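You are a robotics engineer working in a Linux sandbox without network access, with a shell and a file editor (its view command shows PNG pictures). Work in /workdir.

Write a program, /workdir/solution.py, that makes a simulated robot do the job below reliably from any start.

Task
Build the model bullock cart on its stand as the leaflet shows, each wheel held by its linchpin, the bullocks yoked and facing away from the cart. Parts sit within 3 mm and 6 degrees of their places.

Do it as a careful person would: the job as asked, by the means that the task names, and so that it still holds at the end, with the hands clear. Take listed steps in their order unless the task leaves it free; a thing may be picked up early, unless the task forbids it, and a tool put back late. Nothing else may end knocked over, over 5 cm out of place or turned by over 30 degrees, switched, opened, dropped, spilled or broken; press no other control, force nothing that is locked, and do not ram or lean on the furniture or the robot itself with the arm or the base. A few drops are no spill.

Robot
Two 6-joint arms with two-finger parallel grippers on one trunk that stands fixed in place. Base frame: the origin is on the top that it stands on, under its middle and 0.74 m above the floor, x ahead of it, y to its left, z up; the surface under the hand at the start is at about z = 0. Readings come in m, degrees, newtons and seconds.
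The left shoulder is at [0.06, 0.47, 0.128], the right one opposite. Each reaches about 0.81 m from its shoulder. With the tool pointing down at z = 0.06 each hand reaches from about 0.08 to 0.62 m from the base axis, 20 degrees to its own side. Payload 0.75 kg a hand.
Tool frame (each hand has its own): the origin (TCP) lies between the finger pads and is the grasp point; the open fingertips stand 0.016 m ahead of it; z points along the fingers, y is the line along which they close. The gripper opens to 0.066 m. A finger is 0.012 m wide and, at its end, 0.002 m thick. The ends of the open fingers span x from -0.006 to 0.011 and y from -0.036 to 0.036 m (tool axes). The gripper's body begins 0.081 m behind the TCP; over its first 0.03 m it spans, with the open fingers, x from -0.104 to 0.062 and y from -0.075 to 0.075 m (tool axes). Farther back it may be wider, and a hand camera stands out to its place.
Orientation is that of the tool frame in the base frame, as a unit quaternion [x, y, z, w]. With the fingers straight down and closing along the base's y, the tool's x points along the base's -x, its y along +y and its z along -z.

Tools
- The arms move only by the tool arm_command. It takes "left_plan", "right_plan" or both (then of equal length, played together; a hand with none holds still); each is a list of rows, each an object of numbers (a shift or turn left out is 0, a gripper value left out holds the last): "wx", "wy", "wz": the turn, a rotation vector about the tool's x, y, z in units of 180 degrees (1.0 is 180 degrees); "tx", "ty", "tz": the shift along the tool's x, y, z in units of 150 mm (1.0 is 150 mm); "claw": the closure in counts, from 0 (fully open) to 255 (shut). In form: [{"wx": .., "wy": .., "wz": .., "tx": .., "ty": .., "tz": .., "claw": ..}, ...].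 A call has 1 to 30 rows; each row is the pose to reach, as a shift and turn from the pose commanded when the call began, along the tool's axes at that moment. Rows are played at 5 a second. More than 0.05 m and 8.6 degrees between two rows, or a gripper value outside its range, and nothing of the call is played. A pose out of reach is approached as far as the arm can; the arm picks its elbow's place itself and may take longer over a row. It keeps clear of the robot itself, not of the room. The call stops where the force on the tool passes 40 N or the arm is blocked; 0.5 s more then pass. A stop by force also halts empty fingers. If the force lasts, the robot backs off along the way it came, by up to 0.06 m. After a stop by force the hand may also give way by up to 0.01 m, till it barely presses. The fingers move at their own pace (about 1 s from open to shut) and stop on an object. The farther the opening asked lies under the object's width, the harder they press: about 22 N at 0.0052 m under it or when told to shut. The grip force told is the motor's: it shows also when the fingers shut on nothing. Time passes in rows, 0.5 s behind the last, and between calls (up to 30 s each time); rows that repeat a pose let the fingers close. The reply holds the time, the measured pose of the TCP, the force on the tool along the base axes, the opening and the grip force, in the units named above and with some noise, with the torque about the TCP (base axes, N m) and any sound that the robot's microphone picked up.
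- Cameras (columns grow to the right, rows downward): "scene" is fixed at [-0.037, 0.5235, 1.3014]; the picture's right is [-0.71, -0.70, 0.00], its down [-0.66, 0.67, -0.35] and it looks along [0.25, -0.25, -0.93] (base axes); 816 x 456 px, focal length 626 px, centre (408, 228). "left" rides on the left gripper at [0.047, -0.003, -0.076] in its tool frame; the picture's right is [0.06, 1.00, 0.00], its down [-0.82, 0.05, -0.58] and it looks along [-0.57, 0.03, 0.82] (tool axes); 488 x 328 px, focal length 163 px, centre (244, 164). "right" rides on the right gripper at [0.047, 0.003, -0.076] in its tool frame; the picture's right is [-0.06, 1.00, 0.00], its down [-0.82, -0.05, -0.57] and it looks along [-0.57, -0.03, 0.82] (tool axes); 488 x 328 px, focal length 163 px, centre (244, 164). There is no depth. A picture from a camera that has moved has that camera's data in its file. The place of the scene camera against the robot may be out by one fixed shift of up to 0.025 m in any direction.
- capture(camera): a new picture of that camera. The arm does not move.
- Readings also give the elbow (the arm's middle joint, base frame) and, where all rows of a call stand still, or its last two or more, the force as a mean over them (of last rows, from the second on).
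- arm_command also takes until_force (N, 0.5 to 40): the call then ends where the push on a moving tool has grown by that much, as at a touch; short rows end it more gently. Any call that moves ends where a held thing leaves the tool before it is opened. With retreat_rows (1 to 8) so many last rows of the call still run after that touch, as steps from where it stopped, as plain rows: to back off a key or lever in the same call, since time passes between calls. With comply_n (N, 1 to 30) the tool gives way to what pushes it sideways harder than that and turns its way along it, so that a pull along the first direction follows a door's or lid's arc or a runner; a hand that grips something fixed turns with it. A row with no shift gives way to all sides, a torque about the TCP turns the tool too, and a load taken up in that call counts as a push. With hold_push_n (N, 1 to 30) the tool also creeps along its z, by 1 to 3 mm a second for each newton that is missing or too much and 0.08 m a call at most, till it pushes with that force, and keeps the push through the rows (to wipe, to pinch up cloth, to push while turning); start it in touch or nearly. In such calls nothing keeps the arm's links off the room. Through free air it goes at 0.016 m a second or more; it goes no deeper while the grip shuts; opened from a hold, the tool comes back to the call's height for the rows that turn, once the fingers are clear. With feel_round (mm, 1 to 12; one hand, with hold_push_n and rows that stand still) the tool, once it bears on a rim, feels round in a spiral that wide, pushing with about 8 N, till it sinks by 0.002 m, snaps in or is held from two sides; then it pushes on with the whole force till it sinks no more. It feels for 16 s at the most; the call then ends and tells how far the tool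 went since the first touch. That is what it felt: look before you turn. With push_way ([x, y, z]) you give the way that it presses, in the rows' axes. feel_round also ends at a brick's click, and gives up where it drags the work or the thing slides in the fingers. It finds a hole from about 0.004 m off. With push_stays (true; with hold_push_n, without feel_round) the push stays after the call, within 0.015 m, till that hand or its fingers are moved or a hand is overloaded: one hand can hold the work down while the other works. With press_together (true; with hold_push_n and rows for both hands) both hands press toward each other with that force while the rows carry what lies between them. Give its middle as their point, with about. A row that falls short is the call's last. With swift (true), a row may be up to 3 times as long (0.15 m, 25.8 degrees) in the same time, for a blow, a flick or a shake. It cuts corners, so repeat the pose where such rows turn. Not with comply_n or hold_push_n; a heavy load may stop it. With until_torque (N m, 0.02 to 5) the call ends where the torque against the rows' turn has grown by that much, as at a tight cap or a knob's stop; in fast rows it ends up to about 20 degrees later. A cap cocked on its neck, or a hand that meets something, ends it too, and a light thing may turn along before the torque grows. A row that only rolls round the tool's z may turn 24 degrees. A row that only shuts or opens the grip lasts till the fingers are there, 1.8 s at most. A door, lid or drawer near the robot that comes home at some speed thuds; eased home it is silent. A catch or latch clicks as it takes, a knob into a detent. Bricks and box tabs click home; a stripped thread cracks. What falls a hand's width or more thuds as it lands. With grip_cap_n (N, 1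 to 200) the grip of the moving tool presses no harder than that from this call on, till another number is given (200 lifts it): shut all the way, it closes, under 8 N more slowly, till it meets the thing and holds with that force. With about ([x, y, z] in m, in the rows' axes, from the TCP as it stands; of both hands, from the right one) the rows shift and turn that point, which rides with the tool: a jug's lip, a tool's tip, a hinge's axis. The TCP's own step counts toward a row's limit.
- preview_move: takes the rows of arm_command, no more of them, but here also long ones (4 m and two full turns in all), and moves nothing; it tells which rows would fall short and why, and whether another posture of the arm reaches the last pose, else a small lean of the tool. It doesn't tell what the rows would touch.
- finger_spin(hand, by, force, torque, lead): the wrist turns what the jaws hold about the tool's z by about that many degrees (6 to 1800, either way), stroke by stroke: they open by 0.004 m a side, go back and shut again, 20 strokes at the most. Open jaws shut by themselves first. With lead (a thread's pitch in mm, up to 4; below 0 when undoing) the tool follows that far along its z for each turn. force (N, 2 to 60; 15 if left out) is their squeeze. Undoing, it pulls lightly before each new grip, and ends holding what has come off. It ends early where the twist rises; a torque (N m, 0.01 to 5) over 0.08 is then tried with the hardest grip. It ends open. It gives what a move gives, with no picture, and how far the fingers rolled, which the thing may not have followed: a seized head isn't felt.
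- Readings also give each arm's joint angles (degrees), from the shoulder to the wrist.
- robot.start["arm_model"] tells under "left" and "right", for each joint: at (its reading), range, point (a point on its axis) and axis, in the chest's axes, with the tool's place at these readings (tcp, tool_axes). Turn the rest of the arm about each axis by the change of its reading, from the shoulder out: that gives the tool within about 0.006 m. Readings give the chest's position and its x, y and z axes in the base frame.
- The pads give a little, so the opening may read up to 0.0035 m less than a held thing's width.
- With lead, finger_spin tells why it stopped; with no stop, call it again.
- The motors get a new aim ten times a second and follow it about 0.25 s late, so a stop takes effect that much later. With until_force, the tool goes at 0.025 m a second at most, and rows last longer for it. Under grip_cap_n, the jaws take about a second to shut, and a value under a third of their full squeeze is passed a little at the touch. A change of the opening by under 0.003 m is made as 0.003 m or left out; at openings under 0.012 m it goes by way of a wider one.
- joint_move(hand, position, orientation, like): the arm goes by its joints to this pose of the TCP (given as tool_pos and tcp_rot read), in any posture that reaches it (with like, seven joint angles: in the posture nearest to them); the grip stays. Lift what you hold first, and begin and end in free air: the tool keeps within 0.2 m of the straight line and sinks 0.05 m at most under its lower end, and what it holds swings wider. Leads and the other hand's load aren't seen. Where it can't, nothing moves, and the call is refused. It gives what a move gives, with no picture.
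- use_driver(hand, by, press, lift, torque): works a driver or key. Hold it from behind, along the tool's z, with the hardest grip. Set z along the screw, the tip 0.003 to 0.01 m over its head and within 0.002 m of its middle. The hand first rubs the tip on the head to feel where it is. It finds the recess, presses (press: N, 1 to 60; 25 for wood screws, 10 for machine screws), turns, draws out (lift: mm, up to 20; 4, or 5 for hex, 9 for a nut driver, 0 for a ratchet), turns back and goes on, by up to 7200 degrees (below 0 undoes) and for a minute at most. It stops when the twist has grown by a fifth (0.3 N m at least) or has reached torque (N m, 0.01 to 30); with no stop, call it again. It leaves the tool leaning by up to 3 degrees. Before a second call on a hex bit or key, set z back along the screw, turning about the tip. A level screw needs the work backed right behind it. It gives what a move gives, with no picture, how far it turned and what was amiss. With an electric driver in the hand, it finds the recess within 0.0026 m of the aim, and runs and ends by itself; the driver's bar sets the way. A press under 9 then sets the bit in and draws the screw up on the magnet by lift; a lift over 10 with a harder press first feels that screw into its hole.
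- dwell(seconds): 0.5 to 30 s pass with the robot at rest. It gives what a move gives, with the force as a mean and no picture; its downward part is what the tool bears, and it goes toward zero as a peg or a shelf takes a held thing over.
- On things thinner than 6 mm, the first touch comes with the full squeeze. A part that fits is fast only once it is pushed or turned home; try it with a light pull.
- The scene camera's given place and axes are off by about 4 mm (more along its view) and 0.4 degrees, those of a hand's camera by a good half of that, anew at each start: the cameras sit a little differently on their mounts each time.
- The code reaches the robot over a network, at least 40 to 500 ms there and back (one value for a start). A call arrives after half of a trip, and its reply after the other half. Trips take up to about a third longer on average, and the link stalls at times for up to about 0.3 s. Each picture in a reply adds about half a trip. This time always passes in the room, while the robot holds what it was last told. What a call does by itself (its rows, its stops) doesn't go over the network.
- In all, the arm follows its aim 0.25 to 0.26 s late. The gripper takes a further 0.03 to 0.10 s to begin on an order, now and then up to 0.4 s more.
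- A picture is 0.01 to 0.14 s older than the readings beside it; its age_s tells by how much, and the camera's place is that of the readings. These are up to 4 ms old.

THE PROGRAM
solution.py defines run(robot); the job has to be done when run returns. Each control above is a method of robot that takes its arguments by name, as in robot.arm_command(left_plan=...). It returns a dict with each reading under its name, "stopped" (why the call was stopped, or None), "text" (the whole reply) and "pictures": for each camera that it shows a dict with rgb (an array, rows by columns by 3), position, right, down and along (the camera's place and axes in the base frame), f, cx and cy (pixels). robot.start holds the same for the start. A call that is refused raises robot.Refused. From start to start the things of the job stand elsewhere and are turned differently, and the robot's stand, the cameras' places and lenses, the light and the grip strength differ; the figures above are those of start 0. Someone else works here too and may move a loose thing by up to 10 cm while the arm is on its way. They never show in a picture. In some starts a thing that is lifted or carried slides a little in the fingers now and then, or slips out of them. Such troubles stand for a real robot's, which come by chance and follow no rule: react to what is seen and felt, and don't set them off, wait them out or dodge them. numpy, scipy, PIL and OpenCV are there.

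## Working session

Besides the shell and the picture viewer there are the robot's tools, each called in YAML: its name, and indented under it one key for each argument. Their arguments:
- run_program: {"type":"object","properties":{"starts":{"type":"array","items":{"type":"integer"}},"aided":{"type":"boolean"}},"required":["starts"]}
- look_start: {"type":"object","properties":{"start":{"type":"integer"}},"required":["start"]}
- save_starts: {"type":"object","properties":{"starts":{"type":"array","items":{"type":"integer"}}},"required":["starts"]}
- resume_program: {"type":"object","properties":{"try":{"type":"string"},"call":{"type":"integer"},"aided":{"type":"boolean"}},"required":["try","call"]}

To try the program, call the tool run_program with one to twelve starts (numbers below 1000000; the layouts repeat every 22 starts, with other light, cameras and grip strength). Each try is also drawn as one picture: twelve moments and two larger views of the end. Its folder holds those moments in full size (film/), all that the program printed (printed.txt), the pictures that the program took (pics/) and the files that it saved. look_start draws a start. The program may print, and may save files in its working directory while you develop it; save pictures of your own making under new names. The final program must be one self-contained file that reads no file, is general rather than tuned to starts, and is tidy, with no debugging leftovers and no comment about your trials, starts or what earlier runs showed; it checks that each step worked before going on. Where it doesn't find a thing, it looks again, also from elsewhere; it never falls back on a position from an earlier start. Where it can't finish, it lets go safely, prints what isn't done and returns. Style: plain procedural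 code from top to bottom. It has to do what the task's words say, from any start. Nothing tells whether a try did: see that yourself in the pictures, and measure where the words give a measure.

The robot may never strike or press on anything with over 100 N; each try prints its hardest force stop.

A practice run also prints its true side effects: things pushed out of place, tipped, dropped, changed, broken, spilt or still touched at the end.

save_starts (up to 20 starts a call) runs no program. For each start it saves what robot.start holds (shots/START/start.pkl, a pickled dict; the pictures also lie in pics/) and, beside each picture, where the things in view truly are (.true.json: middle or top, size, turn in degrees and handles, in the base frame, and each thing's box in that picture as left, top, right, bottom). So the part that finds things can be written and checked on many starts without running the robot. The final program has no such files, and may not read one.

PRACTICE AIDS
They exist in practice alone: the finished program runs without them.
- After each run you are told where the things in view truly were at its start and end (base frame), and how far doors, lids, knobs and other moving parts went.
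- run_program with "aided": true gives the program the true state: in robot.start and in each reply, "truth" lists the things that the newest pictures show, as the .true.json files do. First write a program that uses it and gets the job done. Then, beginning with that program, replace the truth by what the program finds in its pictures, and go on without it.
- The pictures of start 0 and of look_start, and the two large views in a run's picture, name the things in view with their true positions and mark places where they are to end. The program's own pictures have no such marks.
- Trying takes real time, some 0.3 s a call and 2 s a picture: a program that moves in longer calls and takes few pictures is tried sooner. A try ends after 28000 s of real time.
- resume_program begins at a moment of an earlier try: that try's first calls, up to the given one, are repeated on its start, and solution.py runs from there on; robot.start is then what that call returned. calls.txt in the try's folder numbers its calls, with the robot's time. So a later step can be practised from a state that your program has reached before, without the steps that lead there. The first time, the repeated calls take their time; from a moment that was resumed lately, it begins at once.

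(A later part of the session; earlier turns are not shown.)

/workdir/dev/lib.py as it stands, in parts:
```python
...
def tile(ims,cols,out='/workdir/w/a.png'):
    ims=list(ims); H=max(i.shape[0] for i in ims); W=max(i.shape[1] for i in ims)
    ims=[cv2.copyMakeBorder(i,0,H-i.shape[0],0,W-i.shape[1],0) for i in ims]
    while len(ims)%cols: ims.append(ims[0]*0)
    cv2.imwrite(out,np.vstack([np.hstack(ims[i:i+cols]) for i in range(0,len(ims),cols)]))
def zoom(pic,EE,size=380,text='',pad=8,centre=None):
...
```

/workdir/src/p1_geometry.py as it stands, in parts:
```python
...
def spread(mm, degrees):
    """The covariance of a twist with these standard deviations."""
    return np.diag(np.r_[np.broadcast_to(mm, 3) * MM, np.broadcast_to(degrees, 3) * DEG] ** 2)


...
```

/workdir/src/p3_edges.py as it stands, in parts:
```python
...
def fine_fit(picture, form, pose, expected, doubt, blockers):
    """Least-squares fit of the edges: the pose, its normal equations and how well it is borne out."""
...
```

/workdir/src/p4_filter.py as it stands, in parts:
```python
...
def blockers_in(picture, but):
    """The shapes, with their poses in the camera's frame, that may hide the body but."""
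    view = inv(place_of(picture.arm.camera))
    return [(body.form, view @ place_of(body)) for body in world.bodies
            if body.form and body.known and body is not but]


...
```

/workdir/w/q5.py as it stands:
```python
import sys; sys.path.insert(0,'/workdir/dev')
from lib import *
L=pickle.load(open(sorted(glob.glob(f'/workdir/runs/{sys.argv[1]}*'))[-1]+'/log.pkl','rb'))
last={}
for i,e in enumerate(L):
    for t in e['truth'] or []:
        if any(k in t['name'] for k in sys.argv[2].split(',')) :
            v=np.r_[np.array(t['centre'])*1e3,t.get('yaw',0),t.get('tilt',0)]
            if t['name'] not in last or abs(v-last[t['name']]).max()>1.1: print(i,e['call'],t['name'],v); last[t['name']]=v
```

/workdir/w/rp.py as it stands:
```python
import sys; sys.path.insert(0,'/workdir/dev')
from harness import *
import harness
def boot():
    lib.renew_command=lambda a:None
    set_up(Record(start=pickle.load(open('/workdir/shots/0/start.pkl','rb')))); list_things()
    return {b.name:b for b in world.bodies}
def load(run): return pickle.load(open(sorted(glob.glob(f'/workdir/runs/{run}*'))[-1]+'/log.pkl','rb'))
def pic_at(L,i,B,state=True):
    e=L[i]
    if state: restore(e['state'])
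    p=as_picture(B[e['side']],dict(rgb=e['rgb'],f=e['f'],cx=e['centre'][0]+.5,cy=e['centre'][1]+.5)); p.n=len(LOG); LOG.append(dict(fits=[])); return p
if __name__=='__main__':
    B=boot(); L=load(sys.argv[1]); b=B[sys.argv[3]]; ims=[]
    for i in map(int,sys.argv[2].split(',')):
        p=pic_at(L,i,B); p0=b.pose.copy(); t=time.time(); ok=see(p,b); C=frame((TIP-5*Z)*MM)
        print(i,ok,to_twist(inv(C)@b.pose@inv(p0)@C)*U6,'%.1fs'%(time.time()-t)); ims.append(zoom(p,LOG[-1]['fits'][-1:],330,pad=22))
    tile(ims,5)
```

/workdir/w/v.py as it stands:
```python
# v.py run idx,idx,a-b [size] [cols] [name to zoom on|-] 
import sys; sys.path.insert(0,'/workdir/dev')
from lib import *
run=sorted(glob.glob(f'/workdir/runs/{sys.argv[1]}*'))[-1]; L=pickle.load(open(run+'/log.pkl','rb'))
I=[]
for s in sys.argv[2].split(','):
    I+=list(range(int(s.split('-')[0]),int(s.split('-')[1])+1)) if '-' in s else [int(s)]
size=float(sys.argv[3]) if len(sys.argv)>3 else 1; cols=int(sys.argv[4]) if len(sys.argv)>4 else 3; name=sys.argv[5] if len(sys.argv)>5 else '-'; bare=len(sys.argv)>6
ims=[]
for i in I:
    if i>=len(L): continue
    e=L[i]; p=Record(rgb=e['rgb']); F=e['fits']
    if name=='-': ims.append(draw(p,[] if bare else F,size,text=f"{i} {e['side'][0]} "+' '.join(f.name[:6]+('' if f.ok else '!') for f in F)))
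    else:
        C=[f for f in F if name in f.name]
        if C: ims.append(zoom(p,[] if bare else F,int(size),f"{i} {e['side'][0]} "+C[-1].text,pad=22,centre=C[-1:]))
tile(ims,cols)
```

run_program:
  starts: [3,4,5,6,7,10,12,15]
  aided: true

```text
start 3: the program ran to its end; ended at 675 s after 288 calls; force stops 0; side effects: cart bed is still touched; picture: runs/019_start3/film.png
truly, at the start (base frame, m): cart stand middle [0.325, 0.208, 0.04], turned -83.0 degrees; cart wheel middle [0.405, 0.525, 0.044], turned 0.0 degrees; cart side rail middle [0.375, -0.112, 0.026], turned -89.0 degrees; cart wheel middle [0.405, 0.45, 0.044], turned 0.0 degrees; cart side rail middle [0.375, -0.167, 0.026], turned -89.0 degrees; white toy bullock middle [0.394, 0.37, 0.047], turned -90.0 degrees; black toy bullock middle [0.374, -0.052, 0.047], turned -89.0 degrees; cart bed middle [0.308, 0.012, 0.035], turned -89.0 degrees; cart yoke middle [0.225, -0.118, 0.027], turned -89.0 degrees; green peg doll middle [0.398, 0.641, 0.021], turned 108.0 degrees; cart body board middle [0.304, -0.068, 0.011], turned -89.0 degrees; green cloth middle [0.388, -0.278, 0.024], its own corners [[0.388, -0.267, 0.001], [0.304, -0.326, 0.002], [0.439, -0.246, 0.033], [0.515, -0.295, 0.001]], 17% lying open; cart leaflet middle [0.6, 0.144, 0.133], turned -91.0 degrees; cart wheel board middle [0.345, 0.45, 0.007], turned -90.0 degrees; yellow plug middle [0.259, -0.392, 0.02], turned -90.0 degrees; yellow lead middle [0.381, -0.413, 0.016]
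truly, at the end (base frame, m): cart stand middle [0.325, 0.208, 0.04], turned -83.0 degrees; cart wheel middle [0.405, 0.525, 0.044], turned 0.0 degrees; cart side rail middle [0.375, -0.112, 0.026], turned -89.0 degrees; cart wheel middle [0.269, 0.626, 0.01], turned -158.0 degrees; cart side rail middle [0.234, -0.041, 0.017], turned 79.0 degrees; white toy bullock middle [0.128, 0.207, 0.012], turned -44.0 degrees; black toy bullock middle [0.251, 0.067, 0.025], turned -108.0 degrees; cart bed middle [0.272, 0.42, 0.195], turned 90.0 degrees; cart yoke middle [0.298, 0.045, 0.019], turned -109.0 degrees; green peg doll middle [0.194, 0.105, 0.007], turned 37.0 degrees; cart body board middle [0.304, -0.068, 0.011], turned -89.0 degrees; cart wheel board middle [0.345, 0.45, 0.007], turned -90.0 degrees; green cloth middle [0.388, -0.278, 0.024], its own corners [[0.388, -0.267, 0.001], [0.304, -0.326, 0.002], [0.439, -0.246, 0.033], [0.515, -0.295, 0.001]], 17% lying open; white plug middle [0.259, 0.704, 0.02], turned -90.0 degrees; yellow plug middle [0.259, -0.392, 0.02], turned -90.0 degrees; white lead middle [0.381, 0.725, 0.016]
[30] unknown []
[132] yoke no clear way for the right arm
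[255] black bullock no clear way for the left arm

start 4: the program ran to its end; ended at 478 s after 230 calls; force stops 0; side effects: cart bed is still touched; picture: runs/019_start4/film.png
truly, at the start (base frame, m): cart stand middle [0.344, 0.19, 0.04], turned -95.0 degrees; cart wheel middle [0.405, 0.525, 0.044], turned 0.0 degrees; brass linchpin middle [0.292, 0.599, 0.006], turned 34.0 degrees; cart side rail middle [0.409, -0.106, 0.026], turned -88.0 degrees; cart wheel middle [0.405, 0.45, 0.044], turned 0.0 degrees; brass linchpin middle [0.191, 0.495, 0.006], turned 173.0 degrees; cart side rail middle [0.411, -0.161, 0.026], turned -88.0 degrees; white toy bullock middle [0.394, 0.37, 0.047], turned -90.0 degrees; black toy bullock middle [0.407, -0.046, 0.047], turned -88.0 degrees; cart bed middle [0.34, 0.017, 0.035], turned -88.0 degrees; cart yoke middle [0.26, -0.115, 0.027], turned -88.0 degrees; green peg doll middle [0.194, 0.544, 0.021], turned 98.0 degrees; cart body board middle [0.338, -0.063, 0.011], turned -88.0 degrees; green cloth middle [0.388, -0.278, 0.024], its own corners [[0.387, -0.268, 0.001], [0.304, -0.326, 0.002], [0.439, -0.246, 0.033], [0.515, -0.295, 0.001]], 17% lying open; cart leaflet middle [0.607, 0.204, 0.133], turned -91.0 degrees; yellow plug middle [0.259, -0.392, 0.02], turned -90.0 degrees
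truly, at the end (base frame, m): cart stand middle [0.344, 0.19, 0.04], turned -95.0 degrees; cart wheel middle [0.405, 0.525, 0.044], turned 0.0 degrees; brass linchpin middle [0.292, 0.599, 0.006], turned 34.0 degrees; cart side rail middle [0.409, -0.106, 0.026], turned -88.0 degrees; cart wheel middle [0.309, 0.522, 0.054], turned -15.0 degrees; brass linchpin middle [0.191, 0.495, 0.006], turned 173.0 degrees; cart side rail middle [0.276, -0.042, 0.024], turned -167.0 degrees; white toy bullock middle [0.137, 0.211, 0.012], turned -77.0 degrees; black toy bullock middle [0.407, -0.046, 0.047], turned -88.0 degrees; cart bed middle [0.282, 0.418, 0.195], turned 89.0 degrees; cart yoke middle [0.294, 0.01, 0.019], turned -92.0 degrees; green peg doll middle [0.167, 0.124, 0.007], turned 82.0 degrees; cart body board middle [0.338, -0.063, 0.011], turned -88.0 degrees; cart wheel board middle [0.345, 0.45, 0.007], turned -90.0 degrees; green cloth middle [0.388, -0.278, 0.024], its own corners [[0.387, -0.268, 0.001], [0.304, -0.326, 0.002], [0.439, -0.246, 0.033], [0.515, -0.295, 0.001]], 17% lying open; yellow plug middle [0.259, -0.392, 0.02], turned -90.0 degrees
[30] unknown []
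[132] yoke no clear way for the right arm
[136] left linchpin no way to take the left linchpin
[205] black bullock no clear way for the left arm

start 5: the program ran to its end; ended at 559 s after 241 calls; force stops 1, the hardest at 46 N; side effects: cart bed is still touched; picture: runs/019_start5/film.png
truly, at the start (base frame, m): cart stand middle [0.335, 0.168, 0.04], turned -88.0 degrees; cart wheel middle [0.405, 0.475, 0.044], turned 0.0 degrees; brass linchpin middle [0.247, 0.537, 0.006], turned -101.0 degrees; cart side rail middle [0.365, -0.139, 0.026], turned -79.0 degrees; cart wheel middle [0.405, 0.4, 0.044], turned 0.0 degrees; brass linchpin middle [0.174, 0.415, 0.006], turned 142.0 degrees; cart side rail middle [0.375, -0.193, 0.026], turned -79.0 degrees; white toy bullock middle [0.394, 0.32, 0.047], turned -90.0 degrees; black toy bullock middle [0.353, -0.08, 0.047], turned -79.0 degrees; cart bed middle [0.277, -0.029, 0.035], turned -79.0 degrees; cart yoke middle [0.218, -0.172, 0.027], turned -79.0 degrees; green peg doll middle [0.39, 0.543, 0.021], turned 131.0 degrees; cart body board middle [0.287, -0.108, 0.011], turned -79.0 degrees; green cloth middle [0.388, -0.328, 0.024], its own corners [[0.388, -0.317, 0.001], [0.304, -0.376, 0.002], [0.439, -0.296, 0.033], [0.515, -0.345, 0.001]], 17% lying open; cart leaflet middle [0.601, 0.113, 0.133], turned -90.0 degrees; cart wheel board middle [0.345, 0.4, 0.007], turned -90.0 degrees
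truly, at the end (base frame, m): cart stand middle [0.335, 0.168, 0.04], turned -88.0 degrees; cart wheel middle [0.405, 0.475, 0.044], turned 0.0 degrees; brass linchpin middle [0.247, 0.537, 0.006], turned -101.0 degrees; cart side rail middle [0.365, -0.139, 0.026], turned -79.0 degrees; cart wheel middle [0.405, 0.394, 0.044], turned 153.0 degrees; brass linchpin middle [0.174, 0.415, 0.006], turned 142.0 degrees; cart side rail middle [0.239, 0.034, 0.012], turned 101.0 degrees; white toy bullock middle [0.142, 0.195, 0.012], turned -61.0 degrees; black toy bullock middle [0.259, 0.073, 0.027], turned -132.0 degrees; cart bed middle [0.26, 0.419, 0.206], turned 90.0 degrees; cart yoke middle [0.351, 0.087, 0.021], turned -56.0 degrees; green peg doll middle [0.142, 0.053, 0.007], turned 52.0 degrees; cart body board middle [0.287, -0.108, 0.011], turned -79.0 degrees; cart wheel board middle [0.345, 0.4, 0.007], turned -90.0 degrees; green cloth middle [0.388, -0.328, 0.024], its own corners [[0.388, -0.317, 0.001], [0.304, -0.376, 0.002], [0.439, -0.296, 0.033], [0.515, -0.345, 0.001]], 17% lying open; white lead middle [0.381, 0.675, 0.016]
[30] unknown []
[129] yoke no clear way for the right arm
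[133] left linchpin no way to take the left linchpin
[149] left wheel the left arm was stopped near its goal
[199] SLID black bullock [-0.79 -1.27 -3.38  0.08 -1.23  0.14] [0.26 0.26 0.93]
[207] black bullock no clear way for the left arm

start 6: the program ran to its end; ended at 72 s after 50 calls; force stops 0; side effects: none; picture: runs/019_start6/film.png
truly, at the start (base frame, m): cart stand middle [0.322, 0.146, 0.04], turned -90.0 degrees; cart wheel middle [0.405, 0.475, 0.044], turned 0.0 degrees; brass linchpin middle [0.215, 0.569, 0.006], turned -89.0 degrees; cart side rail middle [0.395, -0.157, 0.026], turned -88.0 degrees; cart wheel middle [0.405, 0.4, 0.044], turned 0.0 degrees; brass linchpin middle [0.195, 0.435, 0.006], turned -10.0 degrees; cart side rail middle [0.396, -0.212, 0.026], turned -88.0 degrees; white toy bullock middle [0.394, 0.32, 0.047], turned -90.0 degrees; black toy bullock middle [0.392, -0.097, 0.047], turned -88.0 degrees; cart bed middle [0.326, -0.034, 0.035], turned -88.0 degrees; cart yoke middle [0.245, -0.167, 0.027], turned -88.0 degrees; green peg doll middle [0.266, 0.593, 0.021], turned 29.0 degrees; green cloth middle [0.388, -0.328, 0.024], its own corners [[0.388, -0.317, 0.001], [0.304, -0.376, 0.002], [0.439, -0.296, 0.033], [0.515, -0.345, 0.001]], 17% lying open; cart body board middle [0.324, -0.115, 0.011], turned -88.0 degrees; cart leaflet middle [0.605, 0.15, 0.133], turned -90.0 degrees; yellow plug middle [0.259, -0.442, 0.02], turned -90.0 degrees
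truly, at the end (base frame, m): cart stand middle [0.322, 0.146, 0.04], turned -90.0 degrees; cart wheel middle [0.405, 0.475, 0.044], turned 0.0 degrees; brass linchpin middle [0.215, 0.569, 0.006], turned -89.0 degrees; cart side rail middle [0.395, -0.157, 0.026], turned -88.0 degrees; cart wheel middle [0.405, 0.4, 0.044], turned 0.0 degrees; brass linchpin middle [0.195, 0.435, 0.006], turned -10.0 degrees; cart side rail middle [0.396, -0.212, 0.026], turned -88.0 degrees; white toy bullock middle [0.394, 0.32, 0.047], turned -90.0 degrees; black toy bullock middle [0.392, -0.097, 0.047], turned -88.0 degrees; cart bed middle [0.326, -0.034, 0.035], turned -88.0 degrees; cart yoke middle [0.245, -0.167, 0.027], turned -88.0 degrees; green peg doll middle [0.266, 0.593, 0.021], turned 29.0 degrees; cart body board middle [0.324, -0.115, 0.011], turned -88.0 degrees; cart wheel board middle [0.345, 0.4, 0.007], turned -90.0 degrees; green cloth middle [0.388, -0.328, 0.024], its own corners [[0.388, -0.317, 0.001], [0.304, -0.376, 0.002], [0.439, -0.296, 0.033], [0.515, -0.345, 0.001]], 17% lying open; white plug middle [0.259, 0.654, 0.02], turned -90.0 degrees
[30] unknown []

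start 7: the program ran to its end; ended at 87 s after 50 calls; force stops 0; side effects: none; picture: runs/019_start7/film.png
truly, at the start (base frame, m): cart stand middle [0.315, 0.193, 0.04], turned -89.0 degrees; cart wheel middle [0.405, 0.525, 0.044], turned 0.0 degrees; brass linchpin middle [0.19, 0.601, 0.006], turned -143.0 degrees; cart side rail middle [0.408, -0.102, 0.026], turned -86.0 degrees; cart wheel middle [0.405, 0.45, 0.044], turned 0.0 degrees; brass linchpin middle [0.265, 0.47, 0.023], turned -90.0 degrees; cart side rail middle [0.412, -0.157, 0.026], turned -86.0 degrees; white toy bullock middle [0.394, 0.37, 0.047], turned -90.0 degrees; black toy bullock middle [0.404, -0.042, 0.047], turned -86.0 degrees; cart bed middle [0.335, 0.018, 0.035], turned -86.0 degrees; cart yoke middle [0.259, -0.117, 0.027], turned -86.0 degrees; green peg doll middle [0.295, 0.631, 0.021], turned -43.0 degrees; cart body board middle [0.336, -0.062, 0.011], turned -86.0 degrees; cart leaflet middle [0.601, 0.168, 0.133], turned -89.0 degrees; green cloth middle [0.388, -0.278, 0.024], its own corners [[0.387, -0.268, 0.001], [0.304, -0.326, 0.002], [0.439, -0.246, 0.033], [0.515, -0.295, 0.001]], 17% lying open; cart wheel board middle [0.345, 0.45, 0.007], turned -90.0 degrees
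truly, at the end (base frame, m): cart stand middle [0.315, 0.193, 0.04], turned -89.0 degrees; cart wheel middle [0.405, 0.525, 0.044], turned 0.0 degrees; brass linchpin middle [0.19, 0.601, 0.006], turned -143.0 degrees; cart side rail middle [0.408, -0.102, 0.026], turned -86.0 degrees; cart wheel middle [0.405, 0.45, 0.044], turned 0.0 degrees; brass linchpin middle [0.265, 0.47, 0.023], turned -90.0 degrees; cart side rail middle [0.412, -0.157, 0.026], turned -86.0 degrees; white toy bullock middle [0.394, 0.37, 0.047], turned -90.0 degrees; black toy bullock middle [0.404, -0.042, 0.047], turned -86.0 degrees; cart bed middle [0.335, 0.018, 0.035], turned -86.0 degrees; cart yoke middle [0.259, -0.117, 0.027], turned -86.0 degrees; green peg doll middle [0.295, 0.631, 0.021], turned -43.0 degrees; cart body board middle [0.336, -0.062, 0.011], turned -86.0 degrees; cart wheel board middle [0.345, 0.45, 0.007], turned -90.0 degrees; green cloth middle [0.388, -0.278, 0.024], its own corners [[0.387, -0.268, 0.001], [0.304, -0.326, 0.002], [0.439, -0.246, 0.033], [0.515, -0.295, 0.001]], 17% lying open; yellow plug middle [0.259, -0.392, 0.02], turned -90.0 degrees
[30] unknown []

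start 10: the program ran to its end; ended at 75 s after 50 calls; force stops 0; side effects: none; picture: runs/019_start10/film.png
truly, at the start (base frame, m): cart stand middle [0.305, 0.194, 0.04], turned 84.0 degrees; cart wheel middle [0.405, 0.525, 0.044], turned 0.0 degrees; brass linchpin middle [0.173, 0.568, 0.006], turned 2.0 degrees; cart side rail middle [0.423, -0.112, 0.026], turned -90.0 degrees; cart wheel middle [0.405, 0.45, 0.044], turned 0.0 degrees; brass linchpin middle [0.192, 0.439, 0.006], turned 0.0 degrees; cart side rail middle [0.423, -0.167, 0.026], turned -90.0 degrees; white toy bullock middle [0.394, 0.37, 0.047], turned -90.0 degrees; black toy bullock middle [0.422, -0.052, 0.047], turned -90.0 degrees; cart bed middle [0.357, 0.013, 0.035], turned -90.0 degrees; cart yoke middle [0.273, -0.118, 0.027], turned -90.0 degrees; green peg doll middle [0.265, 0.4, 0.025], turned -90.0 degrees; cart body board middle [0.352, -0.067, 0.011], turned -90.0 degrees; green cloth middle [0.388, -0.278, 0.024], its own corners [[0.388, -0.267, 0.001], [0.304, -0.326, 0.002], [0.439, -0.246, 0.033], [0.515, -0.295, 0.001]], 17% lying open; cart leaflet middle [0.613, 0.182, 0.133], turned -90.0 degrees; cart wheel board middle [0.345, 0.45, 0.007], turned -90.0 degrees
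truly, at the end (base frame, m): cart stand middle [0.305, 0.194, 0.04], turned 84.0 degrees; cart wheel middle [0.405, 0.525, 0.044], turned 0.0 degrees; brass linchpin middle [0.173, 0.568, 0.006], turned 2.0 degrees; cart side rail middle [0.423, -0.112, 0.026], turned -90.0 degrees; cart wheel middle [0.405, 0.45, 0.044], turned 0.0 degrees; brass linchpin middle [0.192, 0.439, 0.006], turned 0.0 degrees; cart side rail middle [0.423, -0.167, 0.026], turned -90.0 degrees; white toy bullock middle [0.394, 0.37, 0.047], turned -90.0 degrees; black toy bullock middle [0.422, -0.052, 0.047], turned -90.0 degrees; cart bed middle [0.357, 0.013, 0.035], turned -90.0 degrees; cart yoke middle [0.273, -0.118, 0.027], turned -90.0 degrees; green peg doll middle [0.265, 0.4, 0.025], turned -90.0 degrees; cart body board middle [0.352, -0.067, 0.011], turned -90.0 degrees; green cloth middle [0.388, -0.278, 0.024], its own corners [[0.388, -0.267, 0.001], [0.304, -0.326, 0.002], [0.439, -0.246, 0.033], [0.515, -0.295, 0.001]], 17% lying open; cart wheel board middle [0.345, 0.45, 0.007], turned -90.0 degrees; yellow lead middle [0.381, -0.413, 0.016]
[30] unknown []

start 12: the program ran to its end; ended at 90 s after 50 calls; force stops 0; side effects: none; picture: runs/019_start12/film.png
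truly, at the start (base frame, m): cart stand middle [0.324, 0.093, 0.04], turned -84.0 degrees; cart wheel middle [0.405, 0.425, 0.044], turned 0.0 degrees; brass linchpin middle [0.187, 0.4, 0.006], turned -125.0 degrees; cart side rail middle [0.369, -0.205, 0.026], turned -89.0 degrees; cart wheel middle [0.405, 0.35, 0.044], turned 0.0 degrees; brass linchpin middle [0.144, 0.342, 0.006], turned -82.0 degrees; cart side rail middle [0.37, -0.26, 0.026], turned -89.0 degrees; white toy bullock middle [0.394, 0.27, 0.047], turned -90.0 degrees; black toy bullock middle [0.366, -0.145, 0.047], turned -89.0 degrees; cart bed middle [0.3, -0.081, 0.035], turned -89.0 degrees; cart yoke middle [0.219, -0.214, 0.027], turned -89.0 degrees; green peg doll middle [0.272, 0.542, 0.021], turned 153.0 degrees; green cloth middle [0.388, -0.378, 0.024], its own corners [[0.388, -0.367, 0.001], [0.304, -0.426, 0.002], [0.44, -0.346, 0.033], [0.515, -0.395, 0.001]], 17% lying open; cart body board middle [0.297, -0.162, 0.011], turned -89.0 degrees; cart leaflet middle [0.61, 0.075, 0.133], turned -91.0 degrees; yellow lead middle [0.381, -0.513, 0.016]
truly, at the end (base frame, m): cart stand middle [0.324, 0.093, 0.04], turned -84.0 degrees; cart wheel middle [0.405, 0.425, 0.044], turned 0.0 degrees; brass linchpin middle [0.187, 0.4, 0.006], turned -125.0 degrees; cart side rail middle [0.369, -0.205, 0.026], turned -89.0 degrees; cart wheel middle [0.405, 0.35, 0.044], turned 0.0 degrees; brass linchpin middle [0.144, 0.342, 0.006], turned -82.0 degrees; cart side rail middle [0.37, -0.26, 0.026], turned -89.0 degrees; white toy bullock middle [0.394, 0.27, 0.047], turned -90.0 degrees; black toy bullock middle [0.366, -0.145, 0.047], turned -89.0 degrees; cart bed middle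 [0.3, -0.081, 0.035], turned -89.0 degrees; cart yoke middle [0.219, -0.214, 0.027], turned -89.0 degrees; green peg doll middle [0.272, 0.542, 0.021], turned 153.0 degrees; cart body board middle [0.297, -0.162, 0.011], turned -89.0 degrees; cart wheel board middle [0.345, 0.35, 0.007], turned -90.0 degrees; green cloth middle [0.388, -0.378, 0.024], its own corners [[0.388, -0.367, 0.001], [0.304, -0.426, 0.002], [0.44, -0.346, 0.033], [0.515, -0.395, 0.001]], 17% lying open; white plug middle [0.259, 0.604, 0.02], turned -90.0 degrees
[30] unknown []

start 15: the program ran to its end; ended at 81 s after 50 calls; force stops 0; side effects: none; picture: runs/019_start15/film.png
truly, at the start (base frame, m): cart stand middle [0.355, 0.108, 0.04], turned -92.0 degrees; cart wheel middle [0.411, 0.424, 0.044], turned 0.0 degrees; brass linchpin middle [0.271, 0.428, 0.023], turned -90.0 degrees; cart side rail middle [0.376, -0.211, 0.026], turned -90.0 degrees; cart wheel middle [0.411, 0.349, 0.044], turned 0.0 degrees; brass linchpin middle [0.184, 0.348, 0.006], turned -37.0 degrees; cart side rail middle [0.376, -0.266, 0.026], turned -90.0 degrees; white toy bullock middle [0.401, 0.269, 0.047], turned -90.0 degrees; black toy bullock middle [0.376, -0.151, 0.047], turned -90.0 degrees; cart bed middle [0.312, -0.085, 0.035], turned -90.0 degrees; cart yoke middle [0.226, -0.215, 0.027], turned -90.0 degrees; green peg doll middle [0.369, 0.519, 0.021], turned 110.0 degrees; cart body board middle [0.307, -0.165, 0.011], turned -90.0 degrees; green cloth middle [0.388, -0.378, 0.024], its own corners [[0.387, -0.368, 0.001], [0.304, -0.426, 0.002], [0.439, -0.346, 0.033], [0.515, -0.395, 0.001]], 17% lying open; cart leaflet middle [0.605, 0.1, 0.133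], turned -90.0 degrees; yellow plug middle [0.259, -0.492, 0.02], turned -90.0 degrees
truly, at the end (base frame, m): cart stand middle [0.355, 0.108, 0.04], turned -92.0 degrees; cart wheel middle [0.411, 0.424, 0.044], turned 0.0 degrees; brass linchpin middle [0.271, 0.428, 0.023], turned -90.0 degrees; cart side rail middle [0.376, -0.211, 0.026], turned -90.0 degrees; cart wheel middle [0.411, 0.349, 0.044], turned 0.0 degrees; brass linchpin middle [0.184, 0.348, 0.006], turned -37.0 degrees; cart side rail middle [0.376, -0.266, 0.026], turned -90.0 degrees; white toy bullock middle [0.401, 0.269, 0.047], turned -90.0 degrees; black toy bullock middle [0.376, -0.151, 0.047], turned -90.0 degrees; cart bed middle [0.312, -0.085, 0.035], turned -90.0 degrees; cart yoke middle [0.226, -0.215, 0.027], turned -90.0 degrees; green peg doll middle [0.369, 0.519, 0.021], turned 110.0 degrees; cart body board middle [0.307, -0.165, 0.011], turned -90.0 degrees; cart wheel board middle [0.351, 0.349, 0.007], turned -90.0 degrees; green cloth middle [0.388, -0.378, 0.024], its own corners [[0.387, -0.368, 0.001], [0.304, -0.426, 0.002], [0.439, -0.346, 0.033], [0.515, -0.395, 0.001]], 17% lying open; white plug middle [0.259, 0.604, 0.02], turned -90.0 degrees
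[30] unknown []
```

```bash
cd /workdir; for s in 3 4 5; do python3 - <<E
import sys; sys.path.insert(0,'/workdir/w')
from rp import *
L=load('019_start$s'); d={}
for i,e in enumerate(L):
    for f in e['fits']:
        if e['state']['bodies'][f.name]['parent'] in('left','right') and e['state']['bodies'][f.name]['parent']!=e['side']: d.setdefault(f.name,[]).append(i)
print($s,len(L),d)
E
done; sed -n '/plan left wheel/,/stopped/p' runs/019_start5/notes.txt | cut -c1-220 | head -20
```

```text
3 103 {'doll': [27, 28, 29, 30, 31], 'white bullock': [38, 39, 40], 'yoke': [47, 48, 49], 'left linchpin': [56, 57, 58, 59, 60], 'left wheel': [67, 68, 69, 70, 71, 72], 'left rail': [79, 80, 81, 82, 83], 'black bullock': [90, 91, 92], 'bed': [100]}
4 87 {'doll': [27, 28, 29, 30, 31], 'white bullock': [38, 39, 40], 'yoke': [47, 48, 49], 'left wheel': [57, 58, 59, 60, 61, 62, 63], 'left rail': [70, 71, 72, 73, 74, 75], 'bed': [83, 84]}
5 86 {'doll': [27, 28, 29, 30, 31], 'white bullock': [38, 39, 40], 'yoke': [47, 48, 49, 50], 'left rail': [64, 65, 66], 'black bullock': [73, 74], 'bed': [81, 82, 83]}
[135] plan left wheel left 1 0 1.02 1.60 1.60 0
[138]  pic53 l left wheel n160 s0.78 c0.39 x1 WIDE 
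[139] settle 0 0.54 [-0.01  0.17 -0.13  0.    0.18 -7.05] [ 1.  1.  1.  1. -1.  0.]
[140]  pic54 l left wheel n128 s0.63 c0.34 x0 
[141] settle 0 4.73 [-0.34 -0.68 -0.1  -0.26  0.13  0.14] [ 1.  1.  1.  1. -1. -1.]
[142] settle 1 3.75 [-0.28 -0.62 -0.13  0.08  0.32  0.26] [ 1.  1.  1.  1. -1. -1.]
[143] settle 2 3.55 [-0.14 -0.5  -0.25 -0.11  0.49  0.49] [ 1.  1.  1.  1. -1. -1.]
[144] settle 3 3.25 [-0.01 -0.56 -0.15  0.05  0.38  0.43] [ 1.  1.  1.  1. -1. -1.]
[145] settle 4 3.56 [-0.28 -0.49 -0.22  0.04  0.38  0.05] [ 0.  1.  1.  1. -1. -1.]
[146]  pic55 l left wheel n159 s0.74 c0.42 x5 WIDE 
[147] settle 0 2.75 [-0.03 -0.18 -0.34 -0.12  0.16 -0.01] [ 1.  1.  1.  1. -1. -1.]
[148] settle 1 3.14 [ 0.1  -0.51  0.11  0.31  0.28 -0.05] [ 0.  1.  1.  1. -1. -1.]
[149] !! arm_command stopped in row 14 (left hand): the force on the tool passed its limit at 46 N (the readings are from after the stop); the commanded pose is now the measured one t: 315.9 left joints allow a turn abou
```

```bash
cd /workdir; python3 w/v.py 019_start5 51-56 0.9 3 -; cp w/a.png w/b.png; python3 w/q5.py 019_start5 "cart wheel" | grep -v board | awk '{print}' | tail -12; cat > w/z.py <<'E'
# z.py name size cols bare run:idx,idx ... : zoom on refitted part
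import sys; sys.path.insert(0,'/workdir/w')
from rp import *
B=boot(); size=int(sys.argv[2]); ims=[]
for spec in sys.argv[5:]:
    r,I=spec.split(':'); L=load(r)
    for i in map(int,I.split(',')):
        F=[f for f in L[i]['fits'] if sys.argv[1] in f.name]
        if not F: continue
        b=B[F[-1].name]; p=pic_at(L,i,B); P=F[-1].pose
        f=fine_fit(p,b.form,P,P,spread(1.5,1.5),blockers_in(p,b))
        if f: ims.append(zoom(p,[] if sys.argv[4]=='1' else [f.edges],size,f'{r[-2:]}:{i} s{f.support:.2f} c{f.colour:.2f}',pad=7,centre=[f.edges]))
tile(ims,int(sys.argv[3]))
E
python3 w/z.py bullock 500 3 0 019_start3:38,39,40,90,91,92 019_start4:38,39,40
```

```text
80 228 cart wheel [405. 475.  44.   0.  90.]
80 228 cart wheel [405. 394.  44. 153. 100.]
81 230 cart wheel [405. 475.  44.   0.  90.]
81 230 cart wheel [405. 394.  44. 153. 100.]
82 232 cart wheel [405. 475.  44.   0.  90.]
82 232 cart wheel [405. 394.  44. 153. 100.]
83 235 cart wheel [405. 475.  44.   0.  90.]
83 235 cart wheel [405. 394.  44. 153. 100.]
84 239 cart wheel [405. 475.  44.   0.  90.]
84 239 cart wheel [405. 394.  44. 153. 100.]
85 241 cart wheel [405. 475.  44.   0.  90.]
85 241 cart wheel [405. 394.  44. 153. 100.]
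```

View /workdir/w/b.png

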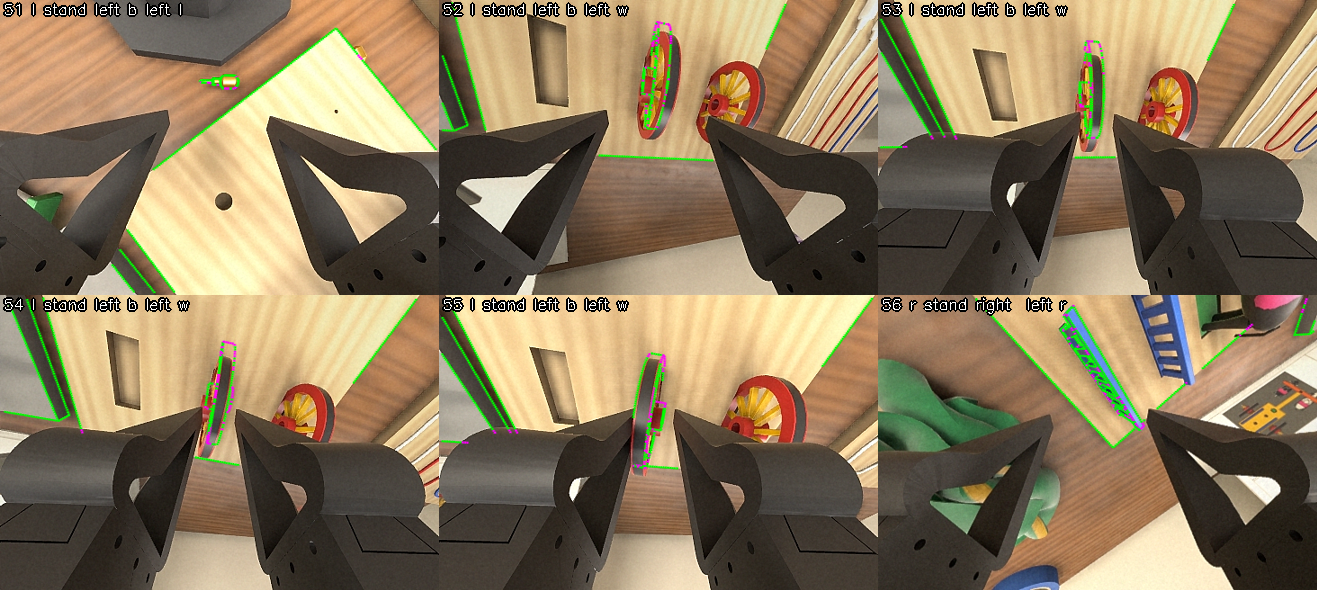

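View /workdir/w/a.png

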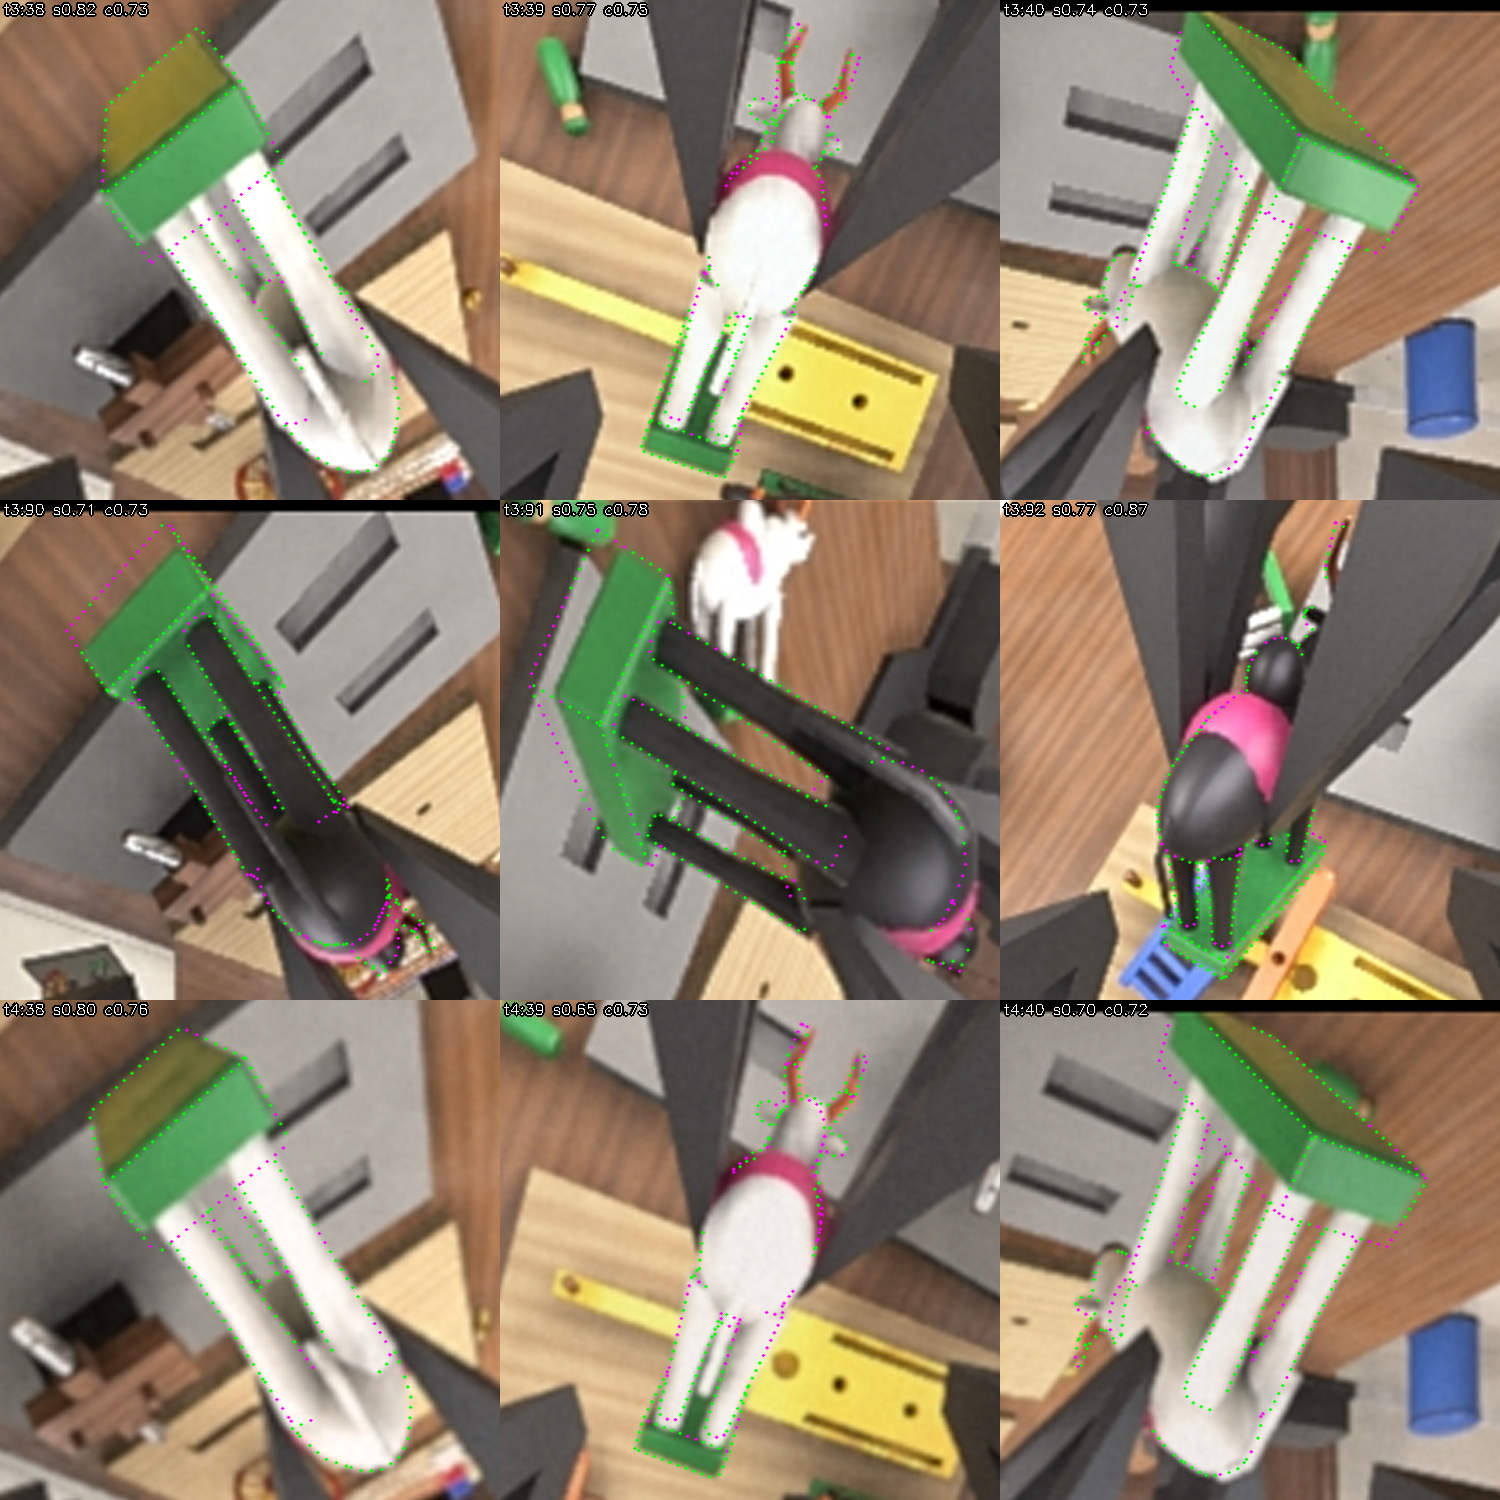

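```bash
cd /workdir; python3 w/z.py bullock 400 4 1 018_start0:102,108,112,120,126,132 017_start0:77,93; cp w/a.png w/b.png; python3 w/z.py rail 400 4 1 019_start3:79,80,81,82,83 019_start4:70,72,74; cp w/a.png w/a1.png;  python3 - <<'E'
import cv2,numpy as np
cv2.imwrite('/workdir/w/a.png',np.vstack([cv2.imread('/workdir/w/b.png'),cv2.imread('/workdir/w/a1.png')]))
E
```

```text
(no output)
```

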